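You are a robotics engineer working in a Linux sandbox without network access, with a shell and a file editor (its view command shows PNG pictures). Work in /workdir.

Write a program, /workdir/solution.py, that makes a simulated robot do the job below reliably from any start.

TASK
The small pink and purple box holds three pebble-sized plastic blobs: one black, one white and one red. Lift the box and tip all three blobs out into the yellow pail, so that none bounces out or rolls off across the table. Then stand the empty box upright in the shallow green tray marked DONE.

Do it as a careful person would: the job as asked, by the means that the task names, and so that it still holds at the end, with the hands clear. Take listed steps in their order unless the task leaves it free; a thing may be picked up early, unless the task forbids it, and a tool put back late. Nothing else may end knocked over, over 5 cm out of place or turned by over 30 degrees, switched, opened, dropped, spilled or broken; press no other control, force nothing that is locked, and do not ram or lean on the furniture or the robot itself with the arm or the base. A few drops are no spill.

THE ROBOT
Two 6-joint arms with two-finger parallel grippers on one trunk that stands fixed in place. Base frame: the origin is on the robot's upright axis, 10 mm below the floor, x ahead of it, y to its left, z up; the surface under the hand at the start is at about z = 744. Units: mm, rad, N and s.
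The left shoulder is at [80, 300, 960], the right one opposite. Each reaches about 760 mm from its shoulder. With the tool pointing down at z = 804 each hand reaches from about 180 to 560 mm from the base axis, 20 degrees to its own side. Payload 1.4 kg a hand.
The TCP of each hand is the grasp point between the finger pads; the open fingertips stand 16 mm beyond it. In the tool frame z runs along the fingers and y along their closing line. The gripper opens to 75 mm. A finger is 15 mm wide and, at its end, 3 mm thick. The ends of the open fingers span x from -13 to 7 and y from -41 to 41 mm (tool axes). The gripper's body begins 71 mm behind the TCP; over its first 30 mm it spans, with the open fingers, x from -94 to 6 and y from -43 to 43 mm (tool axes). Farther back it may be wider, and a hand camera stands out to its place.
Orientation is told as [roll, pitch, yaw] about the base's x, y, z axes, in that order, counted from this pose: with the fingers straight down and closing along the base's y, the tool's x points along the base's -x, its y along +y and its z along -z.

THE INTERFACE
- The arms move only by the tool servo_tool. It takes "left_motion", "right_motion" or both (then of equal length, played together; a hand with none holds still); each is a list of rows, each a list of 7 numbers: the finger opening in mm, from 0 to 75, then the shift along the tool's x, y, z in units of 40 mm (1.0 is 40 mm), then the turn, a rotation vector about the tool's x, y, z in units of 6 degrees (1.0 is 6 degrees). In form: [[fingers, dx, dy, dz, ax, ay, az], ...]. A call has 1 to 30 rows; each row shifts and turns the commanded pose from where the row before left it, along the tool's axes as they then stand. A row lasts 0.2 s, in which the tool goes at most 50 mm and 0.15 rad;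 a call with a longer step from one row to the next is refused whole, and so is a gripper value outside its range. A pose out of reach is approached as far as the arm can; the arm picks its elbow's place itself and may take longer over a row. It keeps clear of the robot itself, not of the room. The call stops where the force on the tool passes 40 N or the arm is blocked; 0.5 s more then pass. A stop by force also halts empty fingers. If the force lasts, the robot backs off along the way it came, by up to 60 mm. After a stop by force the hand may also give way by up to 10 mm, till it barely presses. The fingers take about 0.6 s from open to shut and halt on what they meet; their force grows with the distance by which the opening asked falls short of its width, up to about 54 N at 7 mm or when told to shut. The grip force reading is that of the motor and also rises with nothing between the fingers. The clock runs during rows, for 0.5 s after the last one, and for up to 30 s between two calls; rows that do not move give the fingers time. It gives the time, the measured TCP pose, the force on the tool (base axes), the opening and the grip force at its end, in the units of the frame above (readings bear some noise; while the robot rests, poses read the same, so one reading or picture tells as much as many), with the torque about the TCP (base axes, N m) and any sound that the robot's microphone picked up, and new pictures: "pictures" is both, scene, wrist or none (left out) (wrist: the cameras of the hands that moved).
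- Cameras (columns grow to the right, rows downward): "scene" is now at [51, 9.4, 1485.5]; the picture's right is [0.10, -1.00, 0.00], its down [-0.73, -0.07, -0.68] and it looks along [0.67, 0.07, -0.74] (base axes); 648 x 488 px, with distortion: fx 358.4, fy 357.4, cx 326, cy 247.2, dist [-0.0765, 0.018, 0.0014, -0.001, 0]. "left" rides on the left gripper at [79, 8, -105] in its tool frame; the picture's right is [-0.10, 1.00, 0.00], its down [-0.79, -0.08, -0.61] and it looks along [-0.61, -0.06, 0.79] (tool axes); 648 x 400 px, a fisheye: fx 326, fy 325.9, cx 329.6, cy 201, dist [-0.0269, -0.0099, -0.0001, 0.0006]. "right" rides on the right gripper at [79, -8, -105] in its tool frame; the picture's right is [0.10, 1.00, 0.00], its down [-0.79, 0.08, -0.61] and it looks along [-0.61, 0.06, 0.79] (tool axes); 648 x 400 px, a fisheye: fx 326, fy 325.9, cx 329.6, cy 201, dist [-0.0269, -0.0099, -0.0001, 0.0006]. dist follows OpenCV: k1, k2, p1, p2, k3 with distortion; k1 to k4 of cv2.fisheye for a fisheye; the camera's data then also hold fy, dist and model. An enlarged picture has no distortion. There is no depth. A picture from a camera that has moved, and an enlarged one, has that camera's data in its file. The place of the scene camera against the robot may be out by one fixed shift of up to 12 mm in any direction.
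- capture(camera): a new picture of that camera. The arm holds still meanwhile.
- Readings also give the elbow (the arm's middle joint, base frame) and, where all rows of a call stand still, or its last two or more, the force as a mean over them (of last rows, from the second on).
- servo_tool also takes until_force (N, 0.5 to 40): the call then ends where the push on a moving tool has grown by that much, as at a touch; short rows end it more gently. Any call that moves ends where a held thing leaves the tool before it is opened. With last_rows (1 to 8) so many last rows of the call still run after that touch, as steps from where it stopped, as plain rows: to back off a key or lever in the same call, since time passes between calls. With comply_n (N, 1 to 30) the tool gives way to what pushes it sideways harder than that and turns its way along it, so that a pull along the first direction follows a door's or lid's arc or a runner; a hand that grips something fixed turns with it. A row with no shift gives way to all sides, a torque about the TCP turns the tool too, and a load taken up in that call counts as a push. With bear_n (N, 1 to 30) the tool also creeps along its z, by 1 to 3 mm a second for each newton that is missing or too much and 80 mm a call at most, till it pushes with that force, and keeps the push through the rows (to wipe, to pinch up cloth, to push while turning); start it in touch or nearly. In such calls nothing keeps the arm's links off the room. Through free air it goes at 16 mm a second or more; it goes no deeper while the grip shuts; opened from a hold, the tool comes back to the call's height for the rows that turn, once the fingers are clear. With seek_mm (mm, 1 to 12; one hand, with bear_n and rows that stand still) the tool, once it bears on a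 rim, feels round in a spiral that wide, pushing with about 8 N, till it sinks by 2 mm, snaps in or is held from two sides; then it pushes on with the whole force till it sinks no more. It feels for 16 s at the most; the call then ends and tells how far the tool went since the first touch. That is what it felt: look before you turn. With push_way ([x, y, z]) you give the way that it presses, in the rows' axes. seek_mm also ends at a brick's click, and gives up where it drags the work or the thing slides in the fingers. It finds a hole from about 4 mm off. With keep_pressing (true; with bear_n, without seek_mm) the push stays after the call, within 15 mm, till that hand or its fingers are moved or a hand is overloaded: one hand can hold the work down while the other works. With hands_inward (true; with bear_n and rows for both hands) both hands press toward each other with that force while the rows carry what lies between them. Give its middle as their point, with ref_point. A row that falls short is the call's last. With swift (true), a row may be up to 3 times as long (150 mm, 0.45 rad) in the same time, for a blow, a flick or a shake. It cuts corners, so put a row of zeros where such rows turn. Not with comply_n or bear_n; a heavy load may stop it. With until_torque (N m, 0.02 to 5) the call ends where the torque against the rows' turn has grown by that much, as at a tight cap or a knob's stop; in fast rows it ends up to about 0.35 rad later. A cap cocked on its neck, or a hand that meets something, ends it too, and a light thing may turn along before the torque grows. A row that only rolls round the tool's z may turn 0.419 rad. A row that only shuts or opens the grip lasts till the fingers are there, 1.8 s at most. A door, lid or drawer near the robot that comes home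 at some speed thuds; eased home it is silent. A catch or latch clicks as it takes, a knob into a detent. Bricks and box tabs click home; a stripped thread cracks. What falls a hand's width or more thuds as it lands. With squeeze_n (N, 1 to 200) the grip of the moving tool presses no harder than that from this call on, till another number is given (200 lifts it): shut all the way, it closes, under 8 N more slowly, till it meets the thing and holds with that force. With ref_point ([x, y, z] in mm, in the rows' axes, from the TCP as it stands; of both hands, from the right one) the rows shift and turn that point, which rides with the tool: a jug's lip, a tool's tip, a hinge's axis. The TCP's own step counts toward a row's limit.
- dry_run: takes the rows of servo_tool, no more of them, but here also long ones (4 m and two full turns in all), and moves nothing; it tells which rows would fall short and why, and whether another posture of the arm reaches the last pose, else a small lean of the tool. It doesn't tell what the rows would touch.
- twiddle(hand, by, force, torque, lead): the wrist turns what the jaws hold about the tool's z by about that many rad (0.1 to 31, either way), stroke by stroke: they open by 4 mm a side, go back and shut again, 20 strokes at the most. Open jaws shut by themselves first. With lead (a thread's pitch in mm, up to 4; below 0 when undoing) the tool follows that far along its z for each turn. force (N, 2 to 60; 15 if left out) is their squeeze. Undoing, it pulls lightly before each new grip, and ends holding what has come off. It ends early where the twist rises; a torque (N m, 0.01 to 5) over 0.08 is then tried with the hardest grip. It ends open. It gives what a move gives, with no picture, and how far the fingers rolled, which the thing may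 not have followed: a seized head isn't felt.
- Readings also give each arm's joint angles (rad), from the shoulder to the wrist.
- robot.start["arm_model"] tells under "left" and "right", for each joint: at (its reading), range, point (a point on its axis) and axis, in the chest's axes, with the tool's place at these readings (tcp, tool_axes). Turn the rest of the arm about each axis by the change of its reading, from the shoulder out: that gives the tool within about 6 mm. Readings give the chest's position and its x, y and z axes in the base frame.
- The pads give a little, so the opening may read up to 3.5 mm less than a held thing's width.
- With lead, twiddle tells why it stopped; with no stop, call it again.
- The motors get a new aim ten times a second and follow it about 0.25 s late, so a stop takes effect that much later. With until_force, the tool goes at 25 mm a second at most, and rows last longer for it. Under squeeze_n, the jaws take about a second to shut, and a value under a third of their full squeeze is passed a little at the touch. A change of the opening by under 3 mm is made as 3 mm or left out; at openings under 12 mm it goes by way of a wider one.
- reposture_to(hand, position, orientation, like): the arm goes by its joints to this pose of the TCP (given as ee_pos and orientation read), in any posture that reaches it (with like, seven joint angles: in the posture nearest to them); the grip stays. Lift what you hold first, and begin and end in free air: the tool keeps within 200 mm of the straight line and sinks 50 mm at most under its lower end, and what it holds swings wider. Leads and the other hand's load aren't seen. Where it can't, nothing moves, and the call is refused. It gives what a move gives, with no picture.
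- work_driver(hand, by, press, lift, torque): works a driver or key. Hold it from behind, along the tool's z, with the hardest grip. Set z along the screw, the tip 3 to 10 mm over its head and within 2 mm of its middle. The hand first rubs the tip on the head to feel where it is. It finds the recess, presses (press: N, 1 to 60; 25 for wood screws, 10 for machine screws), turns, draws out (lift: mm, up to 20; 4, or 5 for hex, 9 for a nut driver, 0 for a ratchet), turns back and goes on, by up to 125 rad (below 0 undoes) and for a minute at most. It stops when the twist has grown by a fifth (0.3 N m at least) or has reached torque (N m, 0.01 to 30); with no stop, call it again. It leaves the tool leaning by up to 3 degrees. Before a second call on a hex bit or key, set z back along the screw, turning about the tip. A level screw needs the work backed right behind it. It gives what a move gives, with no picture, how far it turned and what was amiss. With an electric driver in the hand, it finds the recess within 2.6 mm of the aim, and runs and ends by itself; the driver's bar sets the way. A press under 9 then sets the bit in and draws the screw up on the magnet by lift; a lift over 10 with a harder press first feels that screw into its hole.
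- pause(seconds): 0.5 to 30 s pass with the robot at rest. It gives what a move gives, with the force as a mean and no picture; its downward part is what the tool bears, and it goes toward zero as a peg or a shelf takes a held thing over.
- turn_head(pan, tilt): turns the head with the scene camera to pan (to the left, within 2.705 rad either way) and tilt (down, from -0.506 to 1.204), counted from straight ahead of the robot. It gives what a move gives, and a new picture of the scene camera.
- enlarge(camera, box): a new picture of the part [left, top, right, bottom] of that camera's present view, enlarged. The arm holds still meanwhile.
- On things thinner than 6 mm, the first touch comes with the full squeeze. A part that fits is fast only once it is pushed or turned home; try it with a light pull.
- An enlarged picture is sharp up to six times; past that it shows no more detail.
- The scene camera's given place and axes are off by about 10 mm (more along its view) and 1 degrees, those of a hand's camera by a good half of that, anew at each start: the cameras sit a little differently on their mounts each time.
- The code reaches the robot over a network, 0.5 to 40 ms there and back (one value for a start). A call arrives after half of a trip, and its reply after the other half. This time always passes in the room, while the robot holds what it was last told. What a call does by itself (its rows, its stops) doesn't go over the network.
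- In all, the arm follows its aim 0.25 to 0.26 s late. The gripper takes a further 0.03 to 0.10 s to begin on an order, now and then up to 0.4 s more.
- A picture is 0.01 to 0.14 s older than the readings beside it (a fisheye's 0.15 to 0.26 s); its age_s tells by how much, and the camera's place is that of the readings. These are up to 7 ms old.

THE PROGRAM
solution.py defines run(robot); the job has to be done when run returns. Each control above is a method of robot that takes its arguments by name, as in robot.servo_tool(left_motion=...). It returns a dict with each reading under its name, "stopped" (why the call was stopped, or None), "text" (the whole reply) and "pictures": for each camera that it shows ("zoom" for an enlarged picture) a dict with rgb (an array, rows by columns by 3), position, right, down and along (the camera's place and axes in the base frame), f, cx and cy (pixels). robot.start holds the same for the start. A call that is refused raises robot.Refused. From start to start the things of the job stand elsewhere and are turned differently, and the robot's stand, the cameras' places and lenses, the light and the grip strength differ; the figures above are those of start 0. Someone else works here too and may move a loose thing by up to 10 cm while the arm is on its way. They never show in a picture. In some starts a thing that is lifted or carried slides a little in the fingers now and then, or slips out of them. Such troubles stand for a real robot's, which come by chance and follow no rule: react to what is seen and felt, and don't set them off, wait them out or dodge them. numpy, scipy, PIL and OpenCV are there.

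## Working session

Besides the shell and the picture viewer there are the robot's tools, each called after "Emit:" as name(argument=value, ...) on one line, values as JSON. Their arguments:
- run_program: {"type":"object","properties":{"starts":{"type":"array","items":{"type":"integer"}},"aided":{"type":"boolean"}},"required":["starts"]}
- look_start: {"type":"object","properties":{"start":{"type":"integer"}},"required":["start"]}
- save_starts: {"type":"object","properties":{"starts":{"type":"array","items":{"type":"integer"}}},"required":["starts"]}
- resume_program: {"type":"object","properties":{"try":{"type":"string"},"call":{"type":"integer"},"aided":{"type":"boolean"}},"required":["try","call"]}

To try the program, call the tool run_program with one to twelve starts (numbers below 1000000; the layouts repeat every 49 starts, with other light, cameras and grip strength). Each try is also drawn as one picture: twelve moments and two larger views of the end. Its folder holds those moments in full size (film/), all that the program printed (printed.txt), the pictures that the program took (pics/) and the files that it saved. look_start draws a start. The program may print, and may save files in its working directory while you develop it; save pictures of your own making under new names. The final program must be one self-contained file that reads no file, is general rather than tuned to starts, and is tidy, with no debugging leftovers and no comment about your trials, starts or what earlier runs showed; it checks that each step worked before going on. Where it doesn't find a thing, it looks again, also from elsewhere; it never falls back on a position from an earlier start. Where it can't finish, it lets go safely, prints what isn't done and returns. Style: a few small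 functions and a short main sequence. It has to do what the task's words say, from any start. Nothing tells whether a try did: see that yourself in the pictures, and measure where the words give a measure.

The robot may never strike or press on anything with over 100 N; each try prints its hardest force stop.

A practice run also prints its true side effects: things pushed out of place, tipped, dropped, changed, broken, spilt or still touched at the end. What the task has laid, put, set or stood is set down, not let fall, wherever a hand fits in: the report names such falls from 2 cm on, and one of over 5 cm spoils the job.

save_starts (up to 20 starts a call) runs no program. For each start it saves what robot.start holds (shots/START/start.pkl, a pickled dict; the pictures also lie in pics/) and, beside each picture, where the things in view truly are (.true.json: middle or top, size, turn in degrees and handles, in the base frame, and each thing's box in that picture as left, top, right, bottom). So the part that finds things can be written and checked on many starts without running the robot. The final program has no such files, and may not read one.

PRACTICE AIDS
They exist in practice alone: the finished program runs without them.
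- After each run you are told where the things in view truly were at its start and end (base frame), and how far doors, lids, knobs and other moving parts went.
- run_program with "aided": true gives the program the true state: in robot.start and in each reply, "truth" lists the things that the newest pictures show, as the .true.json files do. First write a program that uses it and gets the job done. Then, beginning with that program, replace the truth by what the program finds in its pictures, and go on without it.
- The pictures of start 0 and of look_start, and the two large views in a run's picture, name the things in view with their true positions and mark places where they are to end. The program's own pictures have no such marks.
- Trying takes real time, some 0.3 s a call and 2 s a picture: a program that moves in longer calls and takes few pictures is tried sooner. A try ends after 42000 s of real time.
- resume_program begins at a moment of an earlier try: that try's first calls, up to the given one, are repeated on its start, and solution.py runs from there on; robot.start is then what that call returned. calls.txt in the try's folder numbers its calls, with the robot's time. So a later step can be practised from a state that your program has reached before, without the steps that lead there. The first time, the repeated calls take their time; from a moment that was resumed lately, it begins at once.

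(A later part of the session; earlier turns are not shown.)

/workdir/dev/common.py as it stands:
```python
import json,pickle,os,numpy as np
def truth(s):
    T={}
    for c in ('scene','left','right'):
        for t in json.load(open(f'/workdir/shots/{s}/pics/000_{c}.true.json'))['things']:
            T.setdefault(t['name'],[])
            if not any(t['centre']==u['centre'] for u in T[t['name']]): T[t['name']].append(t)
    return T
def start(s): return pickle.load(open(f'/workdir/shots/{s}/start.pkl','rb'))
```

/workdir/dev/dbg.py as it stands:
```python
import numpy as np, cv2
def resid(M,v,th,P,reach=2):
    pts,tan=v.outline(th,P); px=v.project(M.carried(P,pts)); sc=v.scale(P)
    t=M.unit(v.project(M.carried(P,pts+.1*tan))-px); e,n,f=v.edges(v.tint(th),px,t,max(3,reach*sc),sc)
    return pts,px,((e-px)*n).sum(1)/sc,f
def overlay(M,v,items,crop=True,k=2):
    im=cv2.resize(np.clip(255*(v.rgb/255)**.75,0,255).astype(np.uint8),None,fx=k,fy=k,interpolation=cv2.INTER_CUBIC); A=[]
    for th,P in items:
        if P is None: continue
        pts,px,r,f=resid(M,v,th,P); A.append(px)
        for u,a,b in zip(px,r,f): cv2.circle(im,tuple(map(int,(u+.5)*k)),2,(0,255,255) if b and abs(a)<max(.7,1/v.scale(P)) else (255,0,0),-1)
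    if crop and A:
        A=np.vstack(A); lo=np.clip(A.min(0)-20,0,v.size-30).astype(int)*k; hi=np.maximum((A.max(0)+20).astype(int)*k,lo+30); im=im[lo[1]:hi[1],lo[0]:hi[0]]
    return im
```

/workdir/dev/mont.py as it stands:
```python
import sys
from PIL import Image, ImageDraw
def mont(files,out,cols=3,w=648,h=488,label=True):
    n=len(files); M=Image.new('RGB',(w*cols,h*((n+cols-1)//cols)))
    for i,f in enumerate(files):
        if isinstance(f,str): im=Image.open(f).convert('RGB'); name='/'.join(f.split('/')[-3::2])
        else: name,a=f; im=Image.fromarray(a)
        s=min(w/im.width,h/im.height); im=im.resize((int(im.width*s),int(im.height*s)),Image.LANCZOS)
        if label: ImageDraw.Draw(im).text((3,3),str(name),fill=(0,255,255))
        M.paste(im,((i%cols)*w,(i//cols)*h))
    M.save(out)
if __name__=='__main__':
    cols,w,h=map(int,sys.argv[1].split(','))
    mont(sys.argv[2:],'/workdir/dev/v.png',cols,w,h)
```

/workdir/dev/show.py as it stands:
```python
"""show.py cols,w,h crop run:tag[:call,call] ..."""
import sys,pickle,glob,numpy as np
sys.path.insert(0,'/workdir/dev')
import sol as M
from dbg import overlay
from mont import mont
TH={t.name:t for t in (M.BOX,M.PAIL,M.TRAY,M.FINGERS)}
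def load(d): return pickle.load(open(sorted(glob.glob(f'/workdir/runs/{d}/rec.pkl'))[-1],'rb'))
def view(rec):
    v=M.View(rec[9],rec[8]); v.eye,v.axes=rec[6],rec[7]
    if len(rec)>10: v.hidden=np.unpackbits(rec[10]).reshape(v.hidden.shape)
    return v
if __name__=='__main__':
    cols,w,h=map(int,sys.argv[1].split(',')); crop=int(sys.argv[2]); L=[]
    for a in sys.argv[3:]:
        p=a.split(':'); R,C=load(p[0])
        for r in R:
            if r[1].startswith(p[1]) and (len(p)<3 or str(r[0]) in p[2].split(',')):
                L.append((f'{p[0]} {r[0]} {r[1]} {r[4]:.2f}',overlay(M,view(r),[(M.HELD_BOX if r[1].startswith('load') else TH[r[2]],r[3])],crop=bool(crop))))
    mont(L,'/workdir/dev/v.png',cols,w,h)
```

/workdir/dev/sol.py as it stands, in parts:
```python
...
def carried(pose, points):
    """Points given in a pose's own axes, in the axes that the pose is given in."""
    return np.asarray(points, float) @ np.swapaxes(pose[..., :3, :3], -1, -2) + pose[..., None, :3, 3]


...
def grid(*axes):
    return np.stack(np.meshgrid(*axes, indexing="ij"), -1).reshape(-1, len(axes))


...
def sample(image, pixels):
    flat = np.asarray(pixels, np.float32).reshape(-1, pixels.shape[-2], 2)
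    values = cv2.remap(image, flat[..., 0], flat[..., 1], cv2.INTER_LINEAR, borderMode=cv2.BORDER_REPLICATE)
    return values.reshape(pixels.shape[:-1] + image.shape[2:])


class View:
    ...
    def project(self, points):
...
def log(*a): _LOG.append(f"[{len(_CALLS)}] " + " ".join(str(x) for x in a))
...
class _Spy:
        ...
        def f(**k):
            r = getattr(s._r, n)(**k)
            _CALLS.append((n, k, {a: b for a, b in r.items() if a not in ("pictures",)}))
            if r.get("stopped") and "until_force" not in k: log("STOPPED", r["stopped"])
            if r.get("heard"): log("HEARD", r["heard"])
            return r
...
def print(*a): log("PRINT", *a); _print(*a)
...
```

View /workdir/dev/v.png

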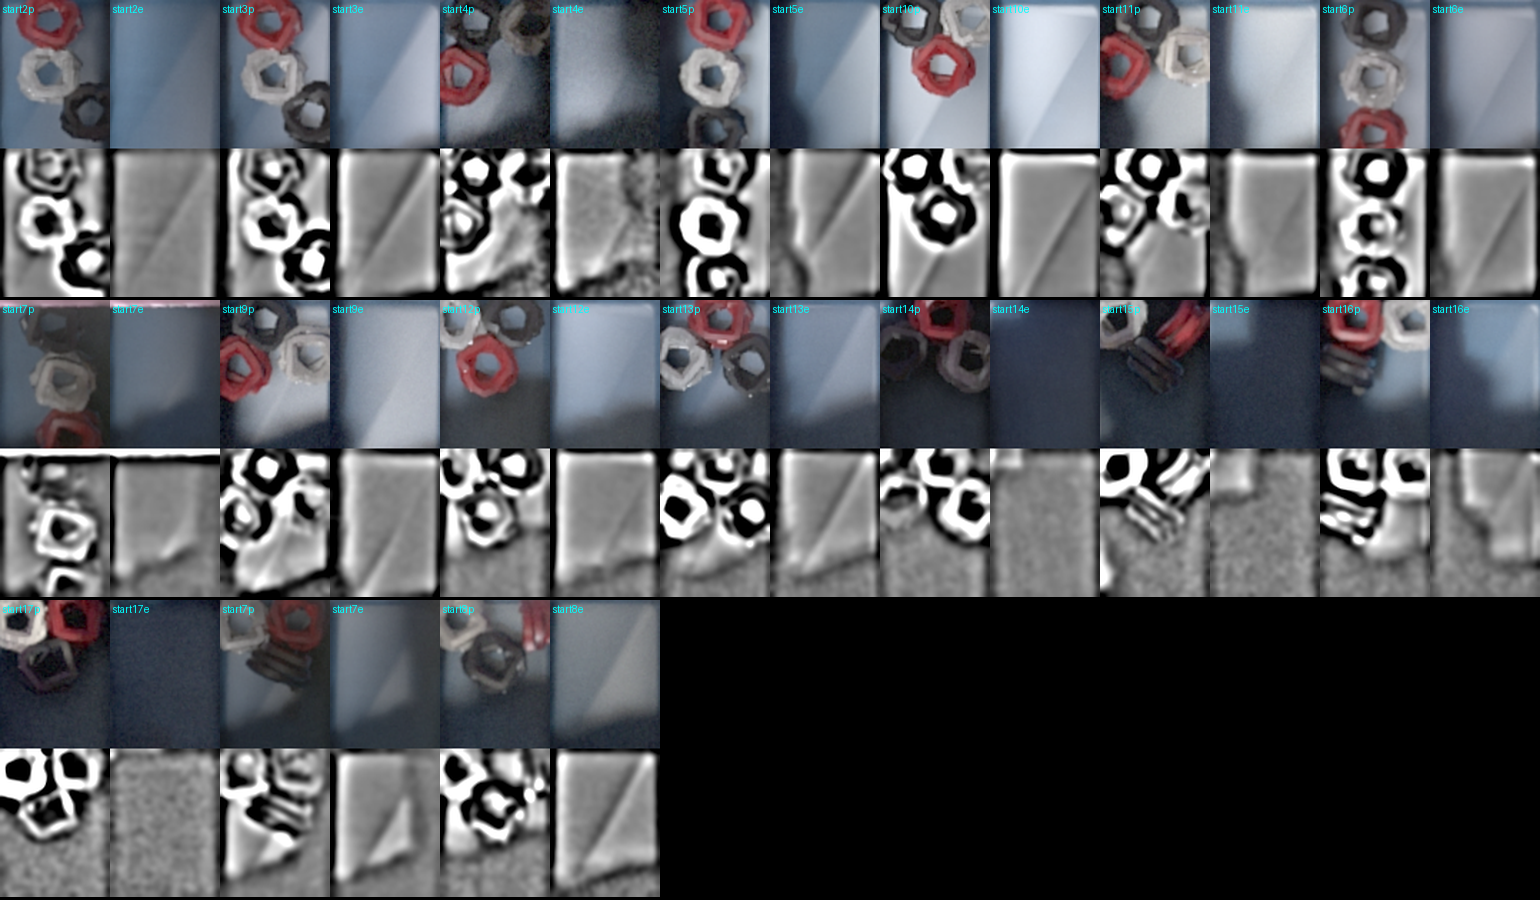

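```bash
cd /workdir && cat > dev/empty.py <<'E'
import sys,glob; sys.path.insert(0,'/workdir/dev')
import numpy as np, sol as M, cv2
from show import load, view
from mont import mont
L=[]
def floor(v,box):
    xs,ys=np.arange(-30,14,.5),np.arange(-17,17.1,.5)
    return M.sample(v.rgb,v.project(M.carried(box,M.grid(xs,ys,[-32]))).reshape(len(xs),len(ys),2))
def rough(f):
    g=np.log(f[...,0]+15); dog=cv2.GaussianBlur(g,(0,0),1.5)-cv2.GaussianBlur(g,(0,0),3)
    a,b=np.gradient(dog); xx,xy,yy=(cv2.blur(q,(28,28),borderType=cv2.BORDER_CONSTANT) for q in (a*a,a*b,b*b))
    return np.sqrt(np.maximum((xx+yy)/2-np.hypot((xx-yy)/2,xy),0))*1000
out={'pail':[],'empty':[]}
for p in sys.argv[1:]:
  for d in sorted(glob.glob(f'/workdir/runs/{p}*')):
    d=d.split('/')[-1]; R,C=load(d)
    for tag in ('pail','empty'):
        c=[r for r in R if r[1]==tag]
        if not c: continue
        B=[q for q in R if q[0]==c[0][0] and q[1].startswith('load')]; b=max(B,key=lambda q:q[4]); f=floor(view(b),b[3])
        r=rough(f); out[tag].append(round(float(r.max()),1))
        L.append((f'{r.max():.1f}',np.vstack([np.clip(255*(f/200)**.6,0,255).astype(np.uint8),cv2.applyColorMap(np.clip(r*255/20,0,255).astype(np.uint8),cv2.COLORMAP_JET)[...,::-1]])))
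print(out)
mont(L[::2],'/workdir/dev/v.png',9,110,290)
E
python3 dev/empty.py 010 011 012
```

```text
{'pail': [31.3, 37.2, 46.1, 43.5, 52.1, 39.9, 36.2, 23.4, 42.4, 34.5, 41.0, 37.1, 43.7, 40.2, 51.4, 26.0, 33.4], 'empty': [2.9, 4.1, 11.0, 4.1, 6.2, 8.0, 11.3, 6.8, 6.8, 5.7, 6.2, 4.8, 6.4, 5.7, 7.3, 6.2, 5.9]}
```

View /workdir/dev/v.png

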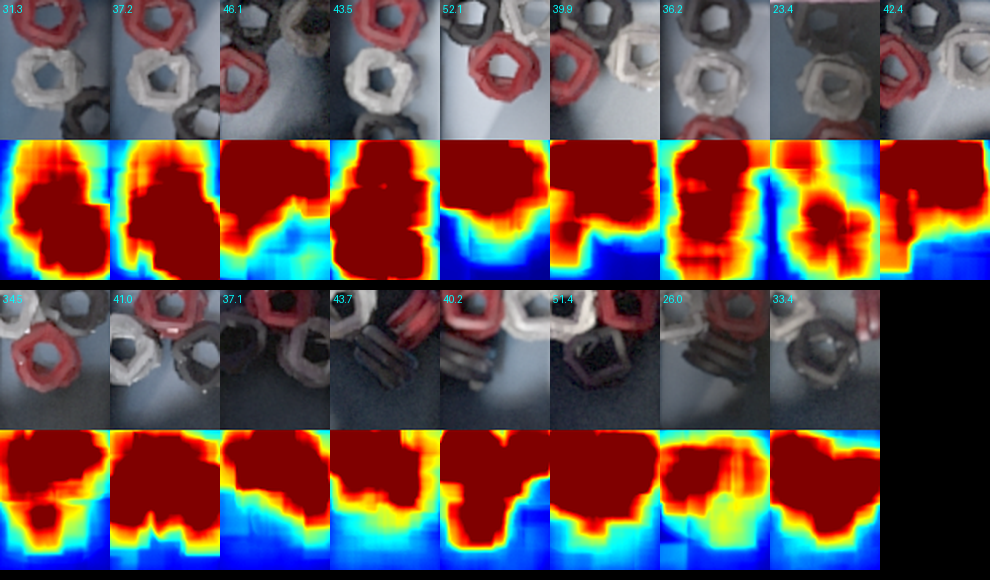

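```bash
cd /workdir && cat > dev/empty.py <<'E'
import sys,glob; sys.path.insert(0,'/workdir/dev')
import numpy as np, sol as M, cv2
from show import load, view
from mont import mont
def floor(v,box):
    xs,ys=np.arange(-28,10,.5),np.arange(-16,16.1,.5)
    return M.sample(v.rgb,v.project(M.carried(box,M.grid(xs,ys,[-34]))).reshape(len(xs),len(ys),2))
def rough(f,s1,s2,off,w):
    g=np.log(f@np.float32(w)+off); dog=cv2.GaussianBlur(g,(0,0),s1)-cv2.GaussianBlur(g,(0,0),s2)
    return np.sqrt(np.maximum(cv2.cornerMinEigenVal(dog,25,borderType=cv2.BORDER_REPLICATE),0))[10:-10,10:-10]*500
F={'pail':[],'empty':[]}
for p in sys.argv[1:]:
  for d in sorted(glob.glob(f'/workdir/runs/{p}*')):
    d=d.split('/')[-1]; R,C=load(d)
    for tag in ('pail','empty'):
        c=[r for r in R if r[1]==tag]
        if not c: continue
        B=[q for q in R if q[0]==c[0][0] and q[1].startswith('load')]; b=max(B,key=lambda q:q[4]); F[tag].append(floor(view(b),b[3]))
for par in [(s1,s2,off,w) for s1,s2 in ((1.5,3),(2,3),(2.5,4)) for off in (15,40) for w in ((1,0,0),(.5,.3,.2))]:
    e=np.sort([rough(f,*par).max() for f in F['empty']]); p=np.sort([rough(f,*par).max() for f in F['pail']]); q=np.sort([rough(f,*par)[:4].max() for f in F['pail']])
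    print(par,'empty',e[-3:],'full',p[:3],'lowest blob',q[:3],round(q[:2].mean()/e[-2:].mean(),2))
E
python3 dev/empty.py 010 011 012
```

```text
(1.5, 3, 15, (1, 0, 0)) empty [6.1 6.9 8.9] full [23.3 25.6 27.9] lowest blob [14.9 16.9 17.8] 2.02
(1.5, 3, 15, (0.5, 0.3, 0.2)) empty [5.5 5.7 7.7] full [22.7 26.7 28. ] lowest blob [15.2 19.  21.2] 2.56
(1.5, 3, 40, (1, 0, 0)) empty [3.5 3.6 5.5] full [15.7 15.8 18.8] lowest blob [ 9.2 11.6 13. ] 2.27
(1.5, 3, 40, (0.5, 0.3, 0.2)) empty [3.5 3.8 5. ] full [15.3 16.3 17.1] lowest blob [ 9.4 12.1 14.5] 2.46
(2, 3, 15, (1, 0, 0)) empty [3.4 3.6 4.6] full [13.4 14.6 15.8] lowest blob [ 8.3 10.4 11. ] 2.32
(2, 3, 15, (0.5, 0.3, 0.2)) empty [3.3 3.5 4.3] full [13.  15.3 15.8] lowest blob [ 8.5 10.6 12.8] 2.45
(2, 3, 40, (1, 0, 0)) empty [2.  2.1 2.9] full [ 9.   9.1 11. ] lowest blob [5.1 7.3 8. ] 2.46
(2, 3, 40, (0.5, 0.3, 0.2)) empty [2.2 2.3 2.8] full [8.7 9.3 9.8] lowest blob [5.3 7.  8.7] 2.4
(2.5, 4, 15, (1, 0, 0)) empty [4.1 4.3 4.4] full [14.7 15.4 16.7] lowest blob [ 7.7 12.3 13. ] 2.31
(2.5, 4, 15, (0.5, 0.3, 0.2)) empty [4.2 4.2 4.4] full [14.  15.9 16.1] lowest blob [ 8.3 10.4 13.7] 2.16
(2.5, 4, 40, (1, 0, 0)) empty [2.6 2.6 3.2] full [ 9.8  9.9 11.9] lowest blob [4.7 8.6 9.2] 2.29
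(2.5, 4, 40, (0.5, 0.3, 0.2)) empty [2.8 2.9 3. ] full [ 9.4  9.9 11. ] lowest blob [5.  7.4 9.3] 2.14
```

```bash
cd /workdir && for d in runs/01[12]_*; do echo -n "$(basename $d): "; grep -A3 "\] take" $d/log.txt | grep "\] box" | awk -F'd=' '{print $2}' | awk -F' r=' '{printf "%s ", $1}' | tr -s ' ' | cut -c1-150; echo -n "     "; grep -m1 "\] pail" $d/log.txt | awk -F'fit=' '{printf "pail %s ", $2}'; grep -m1 "\] tray" $d/log.txt | awk -F'fit=' '{print "tray", $2}'; done
```

```text
011_start10: [20.8 -2.4 -4.5] [ 6.2 -3.5 -2. ] [-1.2 2.9 -0.8] [ 15.7 -11.2 -1.5] [ 2.3 -0.6 -0.4] 
     pail 0.97 d=[23.7 -7.2  6.4] r=[-3.8 -2.1 -0. ] tray 0.69 d=[  6.9 -10.3  -4.1] r=[ 0.2  0.4 -1.7]
011_start11: [-16. -6.8 -2. ] [ 1.5 -1.3 4.9] [-5. 3.1 0.9] [ 0.2 -0.5 -0.2] 
     pail 0.76 d=[-1.7  4.7 -1.4] r=[-1.2 -0.1 -0. ] tray 0.96 d=[-10.1  10.   -1.1] r=[ 0.1 -0.4  3.1]
011_start6: [39.1 7.5 -5.4] [-1. 0.5 -3. ] [ 5. -3.2 0.3] [-2.6 -2.2 -2. ] [25.7 16.7 -2.3] [ 2.2 -3.3 -0.8] 
     pail 0.72 d=[17.1 -9.8  9.4] r=[ 0.7 -2.  -0. ] tray 0.94 d=[ 8.3 -6.5 -4.2] r=[ 1.  -0.1 -1.8]
011_start7: [-2.9 4.6 -9. ] [-3.5 1.1 -0.7] [ 4. -0.3 7.1] [-2.1 -0.9 0.3] [5.6 0.1 2. ] [-3. -0.4 0.1] [ 4.6 -7.1 -1.9] [-2. -0.3 0.8] 
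     pail 0.62 d=[14.4  9.8 11.9] r=[ 0.2 -3.9 -0. ] tray 0.94 d=[  2.6 -16.1  -1.7] r=[-1.   0.3  0.5]
011_start8:      011_start9: [ 8.1 -0.8 -4.6] [2.8 0.8 1.4] [ 8.5 -0.2 -0. ] 
     pail 0.95 d=[-1.3 -0.2 -7.7] r=[-2.   1.4 -0. ] tray 0.94 d=[-10.    4.1  -4.8] r=[-0.7  0.1 -1.8]
012_start12: [-4.2 -4.4 -1.8] [1.5 1.2 1.6] [ 3.3 14.6 10.9] [ 2.2 0.2 -0.8] [-39.6 17. -5.1] [ 8.7 -2.8 8.6] [ 2.1 -0.1 1.8] 
     pail 0.84 d=[-10.1  -3.1 -15.9] r=[-1.   2.9 -0. ] tray 0.64 d=[-10.3  22.4  -6.8] r=[-2.4  1.3  3.8]
012_start13: [-5. 18.4 3.7] [-2. 1.8 5.5] [43.7 1.3 1.1] 
     pail 0.72 d=[ 9.9 -1.5 -5.9] r=[ 1.2 -0.8  0. ] tray 0.86 d=[-40.4  23.9  -8.5] r=[ 0.8  3.2 -3. ]
012_start14: [-20.3 -15. 8. ] [-29.8 9.9 9.2] [12.7 -4.4 -2.8] [-4.4 1.7 0.2] 
     pail 0.77 d=[-0.7  2.9 11. ] r=[ 1.9 -0.6  0. ] tray 0.70 d=[ 4.8 -9.7  2.6] r=[-1.5 -2.7 -1.6]
012_start15: [14.3 17.5 -1.4] [-0.1 1.5 -0.4] [4.8 3.9 0.5] [-0.1 2.3 -0.8] [2.7 7.3 2.1] [ 6.7 8.3 -1.1] [-0.4 0.3 -0.8] 
     pail 0.84 d=[ 2.7 14.2 -1.1] r=[4.5 2.9 0. ] tray 0.66 d=[-4.6 -4.  -1.9] r=[ 0.9  0.3 -6.4]
012_start16: [ -1.6 -19.4 10.7] [-6.6 -1.3 -3.5] [ 3.6 -3.8 9.4] [1.2 3.1 0.1] [-6. -0.6 11.2] [ 2. -1.6 0.3] [ 0.5 0.7 -1.4] [-1.2 -0.9 -1. ] 
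     pail 0.80 d=[ 2.4 -7.2  2.4] r=[-2.3  2.  -0. ] tray 0.67 d=[ 6.1 -8.5 -9.5] r=[ 0.7 -0.1  2.5]
012_start17: [20.9 20.5 -4.6] [17.3 27.3 3.5] [ 2.5 -0.6 1.7] [ 5.9 -16.9 -8.1] [-2.9 0.7 -1.1] 
     pail 0.82 d=[14.8 -2.2 -1. ] r=[-1.1 -3.4 -0. ] tray 0.95 d=[2.4 5.  1.5] r=[-0.9 -1.7  4.5]
012_start7: [-0.3 4.4 -0.9] [-2.8 1. 1.2] [ 0.5 -4. -0.6] [-2.8 0.8 0.2] [ 6.8 -7.3 -2. ] [-3.3 -1.3 0.4] 
     pail 0.69 d=[14.6  5.2 10.7] r=[ 0.6 -4.2 -0. ] tray 0.98 d=[  2.6 -10.4   5.9] r=[-2.9 -3.6  1.1]
012_start8: [ 8. 3.7 -16.9] [ 0.2 -0.6 -1.2] [-8. -4.5 2.1] [53.1 -8.1 0.3] [-23.1 31.7 -2.9] [-8.8 -0.2 3. ] 
     pail 0.68 d=[ 16.5   0.8 -11.5] r=[ 0.1 -0.4 -0. ] tray 0.92 d=[ 4.  -1.8 -6.2] r=[ 0.9 -1.2 -2.8]
```

```bash
cd /workdir && cat > dev/offs.py <<'E'
import sys,glob; sys.path.insert(0,'/workdir/dev')
import numpy as np, sol as M
from show import load
from common import truth
N={'box':('small printed box',19),'pail':('small pail',50),'tray':('print tray',15)}
for p in sys.argv[1:]:
  for d in sorted(glob.glob(f'/workdir/runs/{p}')):
    d=d.split('/')[-1]; R,C=load(d); print(d); last=None; S=''
    for r in R:
        if r[1] not in('scene','box','pail','tray') or r[4]<.5: continue
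        n,k,rep=C[r[0]-1]; who='S' if r[1]=='scene' else 'L' if 'left_motion' in k else 'R'
        if who!='S' and last==(who,r[2]): continue
        last=(who,r[2]); t=[t for t in rep['truth'] if t['name']==N[r[2]][0]]
        if who=='S' and r[2]!='box' and r[0]>4: continue
        if t:
            t=min(t,key=lambda t:np.linalg.norm(r[3][:3,3]-t['centre']))
            S+=f" {r[0]}{who}-{r[2]}{(r[3][:3,3]-t['centre']-[0,0,N[r[2]][1]]).round().astype(int).tolist()}"+(f"@{int(t['centre'][0])},{int(t['centre'][1])}" if r[2]=='box' else '')
    print(S.replace(', ',','))
E
python3 dev/offs.py 012_start13 012_start8 012_start14 011_start6 012_start17
```

```text
012_start13
 3S-box[12,-15,-15]@482,328 3S-pail[8,-15,-15] 3S-tray[15,-16,-20] 4S-box[12,-15,-16]@482,328 4S-pail[7,-15,-14] 4S-tray[16,-16,-21] 6L-box[1,0,-2]@482,328 27S-box[17,-13,-21]@481,193 30L-box[2,-1,3]@481,193 41L-pail[5,-2,-4] 80R-box[-1,-5,-5]@500,66 90R-tray[-3,11,-11] 99R-box[-4,1,-5]@553,-123 101S-box[18,-17,-22]@553,-123
012_start8
 3S-box[-9,-3,7]@505,217 3S-pail[-19,-7,12] 3S-tray[-4,-8,-8] 4S-box[-9,-3,7]@505,217 4S-pail[-19,-7,11] 4S-tray[-3,-8,-9] 6L-box[-2,0,-9]@505,217 20S-box[-7,-3,3]@499,219 21S-box[-7,-3,4]@499,219 23L-box[-2,0,-8]@499,219 45L-box[-1,6,-5]@532,84 55L-pail[6,-4,-18] 93S-box[-8,-3,2]@448,-3 96R-box[-1,21,8]@490,-35 116S-box[-7,-3,-1]@475,-32 117S-box[-7,-3,-1]@475,-32 119R-box[6,21,5]@475,-32 132R-tray[8,8,4] 142R-box[13,10,6]@529,-194 144S-box[-1,-8,-12]@529,-194
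012_start14
 3S-box[24,11,-6]@476,217 3S-pail[23,7,-10] 3S-tray[25,-1,-13] 4S-box[23,10,-3]@476,217 4S-pail[23,6,-9] 4S-tray[25,-1,-13] 6L-box[3,-5,3]@476,217 23S-box[26,5,-10]@416,1 26R-box[-6,15,4]@416,1 39R-pail[-3,15,15] 76R-box[4,7,2]@471,-125 93S-box[20,3,-1]@466,-153 95R-box[3,6,2]@466,-153 105R-tray[5,-2,5] 114R-box[4,-3,-4]@448,-300 117S-box[27,0,-24]@448,-300
011_start6
 3S-box[-27,-2,-4]@503,319 3S-pail[-33,-1,3] 3S-tray[-12,-2,-11] 4S-box[-28,-2,-3]@503,319 4S-pail[-33,-1,4] 4S-tray[-13,-2,-10] 6L-box[3,0,4]@503,319 24S-box[-26,0,0]@472,189 26L-box[0,0,1]@472,189 39L-pail[9,-10,7] 79S-box[-26,-1,4]@440,92 82R-box[-3,15,7]@440,92 93R-tray[3,5,2] 103R-box[1,8,2]@525,-148
012_start17
 3S-box[-10,-13,-19]@433,322 3S-pail[-16,-10,-9] 3S-tray[4,-7,-31] 4S-box[-10,-13,-19]@433,322 4S-pail[-16,-10,-9] 4S-tray[5,-7,-32] 6L-box[0,-1,-4]@433,322 28R-box[0,11,5]@397,31 43R-pail[6,4,5] 78S-box[-7,-3,-6]@454,-224 80R-box[9,1,-2]@454,-224 90R-tray[2,8,-1] 100R-box[7,3,0]@527,-45 102S-box[-10,-8,-13]@527,-45
```

```bash
cd /workdir && cat > dev/heldscene.py <<'E'
import sys,glob; sys.path.insert(0,'/workdir/dev')
import numpy as np, sol as M, cv2
from show import load, view
from mont import mont
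L=[]
for d in sorted(glob.glob('/workdir/runs/012*')):
    d=d.split('/')[-1]; R,C=load(d)
    for a,r in zip(R,R[1:]):
        if a[1].startswith('load') and r[1]=='scene' and a[3][2,2]>.8 and r[2]=='pail':
            v=view(r); u=v.project(a[3][:3,3][None])[0].astype(int)
            L.append((f'{d[4:]} {r[0]}',np.clip(v.rgb,0,255).astype(np.uint8)[max(u[1]-60,0):u[1]+60,max(u[0]-60,0):u[0]+60]))
mont(L[:28],'/workdir/dev/v.png',7,200,200)
E
python3 dev/heldscene.py
```

```text
(no output)
```

View /workdir/dev/v.png

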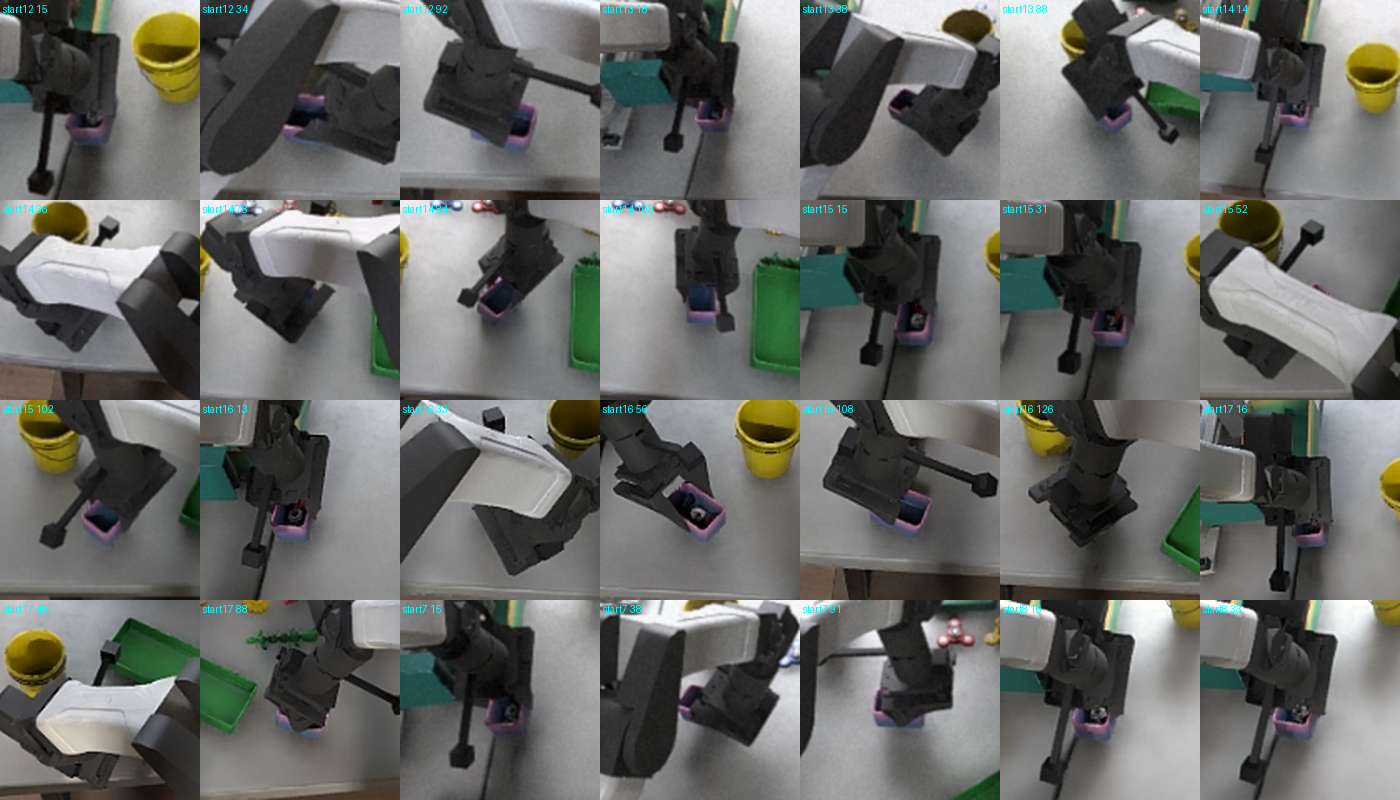

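```bash
cd /workdir && grep -n "route\|take\|PRINT" runs/012_start15/log.txt; python3 - <<'E'
import sys; sys.path.insert(0,'/workdir/dev')
from show import load
import numpy as np
for d in ('012_start17','012_start8','012_start16'):
    R,C=load(d)
    for i,(n,k,r) in enumerate(C):
        if 'bear_n' in k:
            h='left' if 'left_motion' in k else 'right'
            print(d,i+1,np.round(np.array(r[h+'_ee_pos'])-C[i-1][2][h+'_ee_pos'],1),C[i-1][2][h+'_force'],r[h+'_force'],round(r['time_s']-C[i-1][2]['time_s'],1)); t=r['text']
print(t[:600]); print(r.keys())
E
```

```text
7:[4] take left 20 0.5 direct 344.5 relay 2.1
8:[4] route left 0.0 0.0 0.0 0.5 0.7 0.0
14:[15] route left -60.0 -60.0 35.0 0.9 0.7 0.0
16:[16] PRINT Setback: the box slipped out of the fingers
18:[20] take left 20 0.2 direct 360.2 relay 1.8
19:[20] route left 0.0 0.0 0.0 0.5 0.7 0.0
25:[31] route left -60.0 0.0 35.0 0.5 0.2 0.0
32:[40] take right -25 1.7 direct 1.7 relay 1.3
33:[41] route right 0.0 0.0 0.0 0.5 0.2 0.4
41:[52] route right -60.0 -120.0 0.0 0.1 0.7 104.6
77:[82] route right -60.0 -120.0 0.0 0.5 0.2 0.5
83:[91] take right 10 0.1 direct 0.1 relay 0.4
84:[91] route right 0.0 -60.0 0.0 0.1 0.7 0.2
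91:[102] route right 0.0 60.0 35.0 0.5 0.2 0.0
012_start17 20 [ 3.4 -3.9 -9.9] [-0.3, 0.3, 1.3] [-1.8, 1.1, 6.1] 3.4
012_start17 73 [  3.3   1.  -22.9] [-1.6, 1.1, 1.6] [-3.1, -0.5, 5.2] 3.4
012_start17 95 [  5.6   2.6 -11.3] [-5.5, -1.1, 0.5] [-5.3, -2.1, 5.3] 3.3
012_start8 37 [ 3.7 -0.8 -9.4] [-5.8, 8.0, 2.3] [-4.1, 4.0, 4.6] 3.3
012_start8 88 [ 0.3 -4.7 -1.7] [0.4, 1.2, 0.4] [-1.9, 0.8, 4.7] 3.3
012_start8 137 [  4.6   1.3 -13.6] [1.2, 0.4, 0.0] [-0.4, -0.1, 3.8] 3.4
012_start16 17 [ 2.4 -1.1 -8.3] [-6.5, 2.4, 1.4] [-0.4, -0.9, 5.2] 3.4
012_start16 38 [-0.7 -2.3 -3.6] [-7.1, 0.9, 1.2] [-1.8, 0.4, 4.7] 3.3
012_start16 90 [  1.6  -3.9 -11.2] [-3.2, 2.5, 1.2] [-0.5, 0.5, 4.7] 3.3
012_start16 112 [  0.9  -0.2 -17.6] [-0.1, 0.2, 1.6] [-0.2, 0.9, 4.4] 3.4
012_start16 134 [ -0.1   0.  -15.8] [-0.9, 0.3, 1.6] [-0.9, -0.7, 5.5] 3.3
time_s: 245.1
left_ee_pos: [251.9, 398.5, 948.2]
left_orientation: [0.01, -0.114, 0.455]
left_force: [1.9, 0.1, 1.2]
left_mean force: [2.4, 0.28, 0.9]
left_wrist_torque: [0.01, 0.02, 0.04]
left_opening: 74.9
left_grasp_force: 0.1
left_joint angles: [-0.466, -0.147, 0.0, 2.073, 1.101, 1.58, -0.01]
left_elbow: [44.0, 291.8, 1221.0]
right_ee_pos: [433.6, -241.0, 771.0]
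right_orientation: [0.023, -0.204, -0.518]
right_force: [-0.9, -0.7, 5.5]
right_mean force: [-0.78, 0.13, 4.45]
right_wrist_torque: [0.08, 0.13, -0.05]
right_opening: 49.6
right_grasp_force: 20.5
right_joint angles: [0.134, 0.625, 
dict_keys(['stopped', 'text', 'time_s', 'left_ee_pos', 'left_orientation', 'left_force', 'left_wrist_torque', 'left_opening', 'left_grasp_force', 'left_joint angles', 'left_elbow', 'right_ee_pos', 'right_orientation', 'right_force', 'right_wrist_torque', 'right_opening', 'right_grasp_force', 'right_joint angles', 'right_elbow', 'chest position', 'chest axes', 'head pan, tilt', 'truth'])
```

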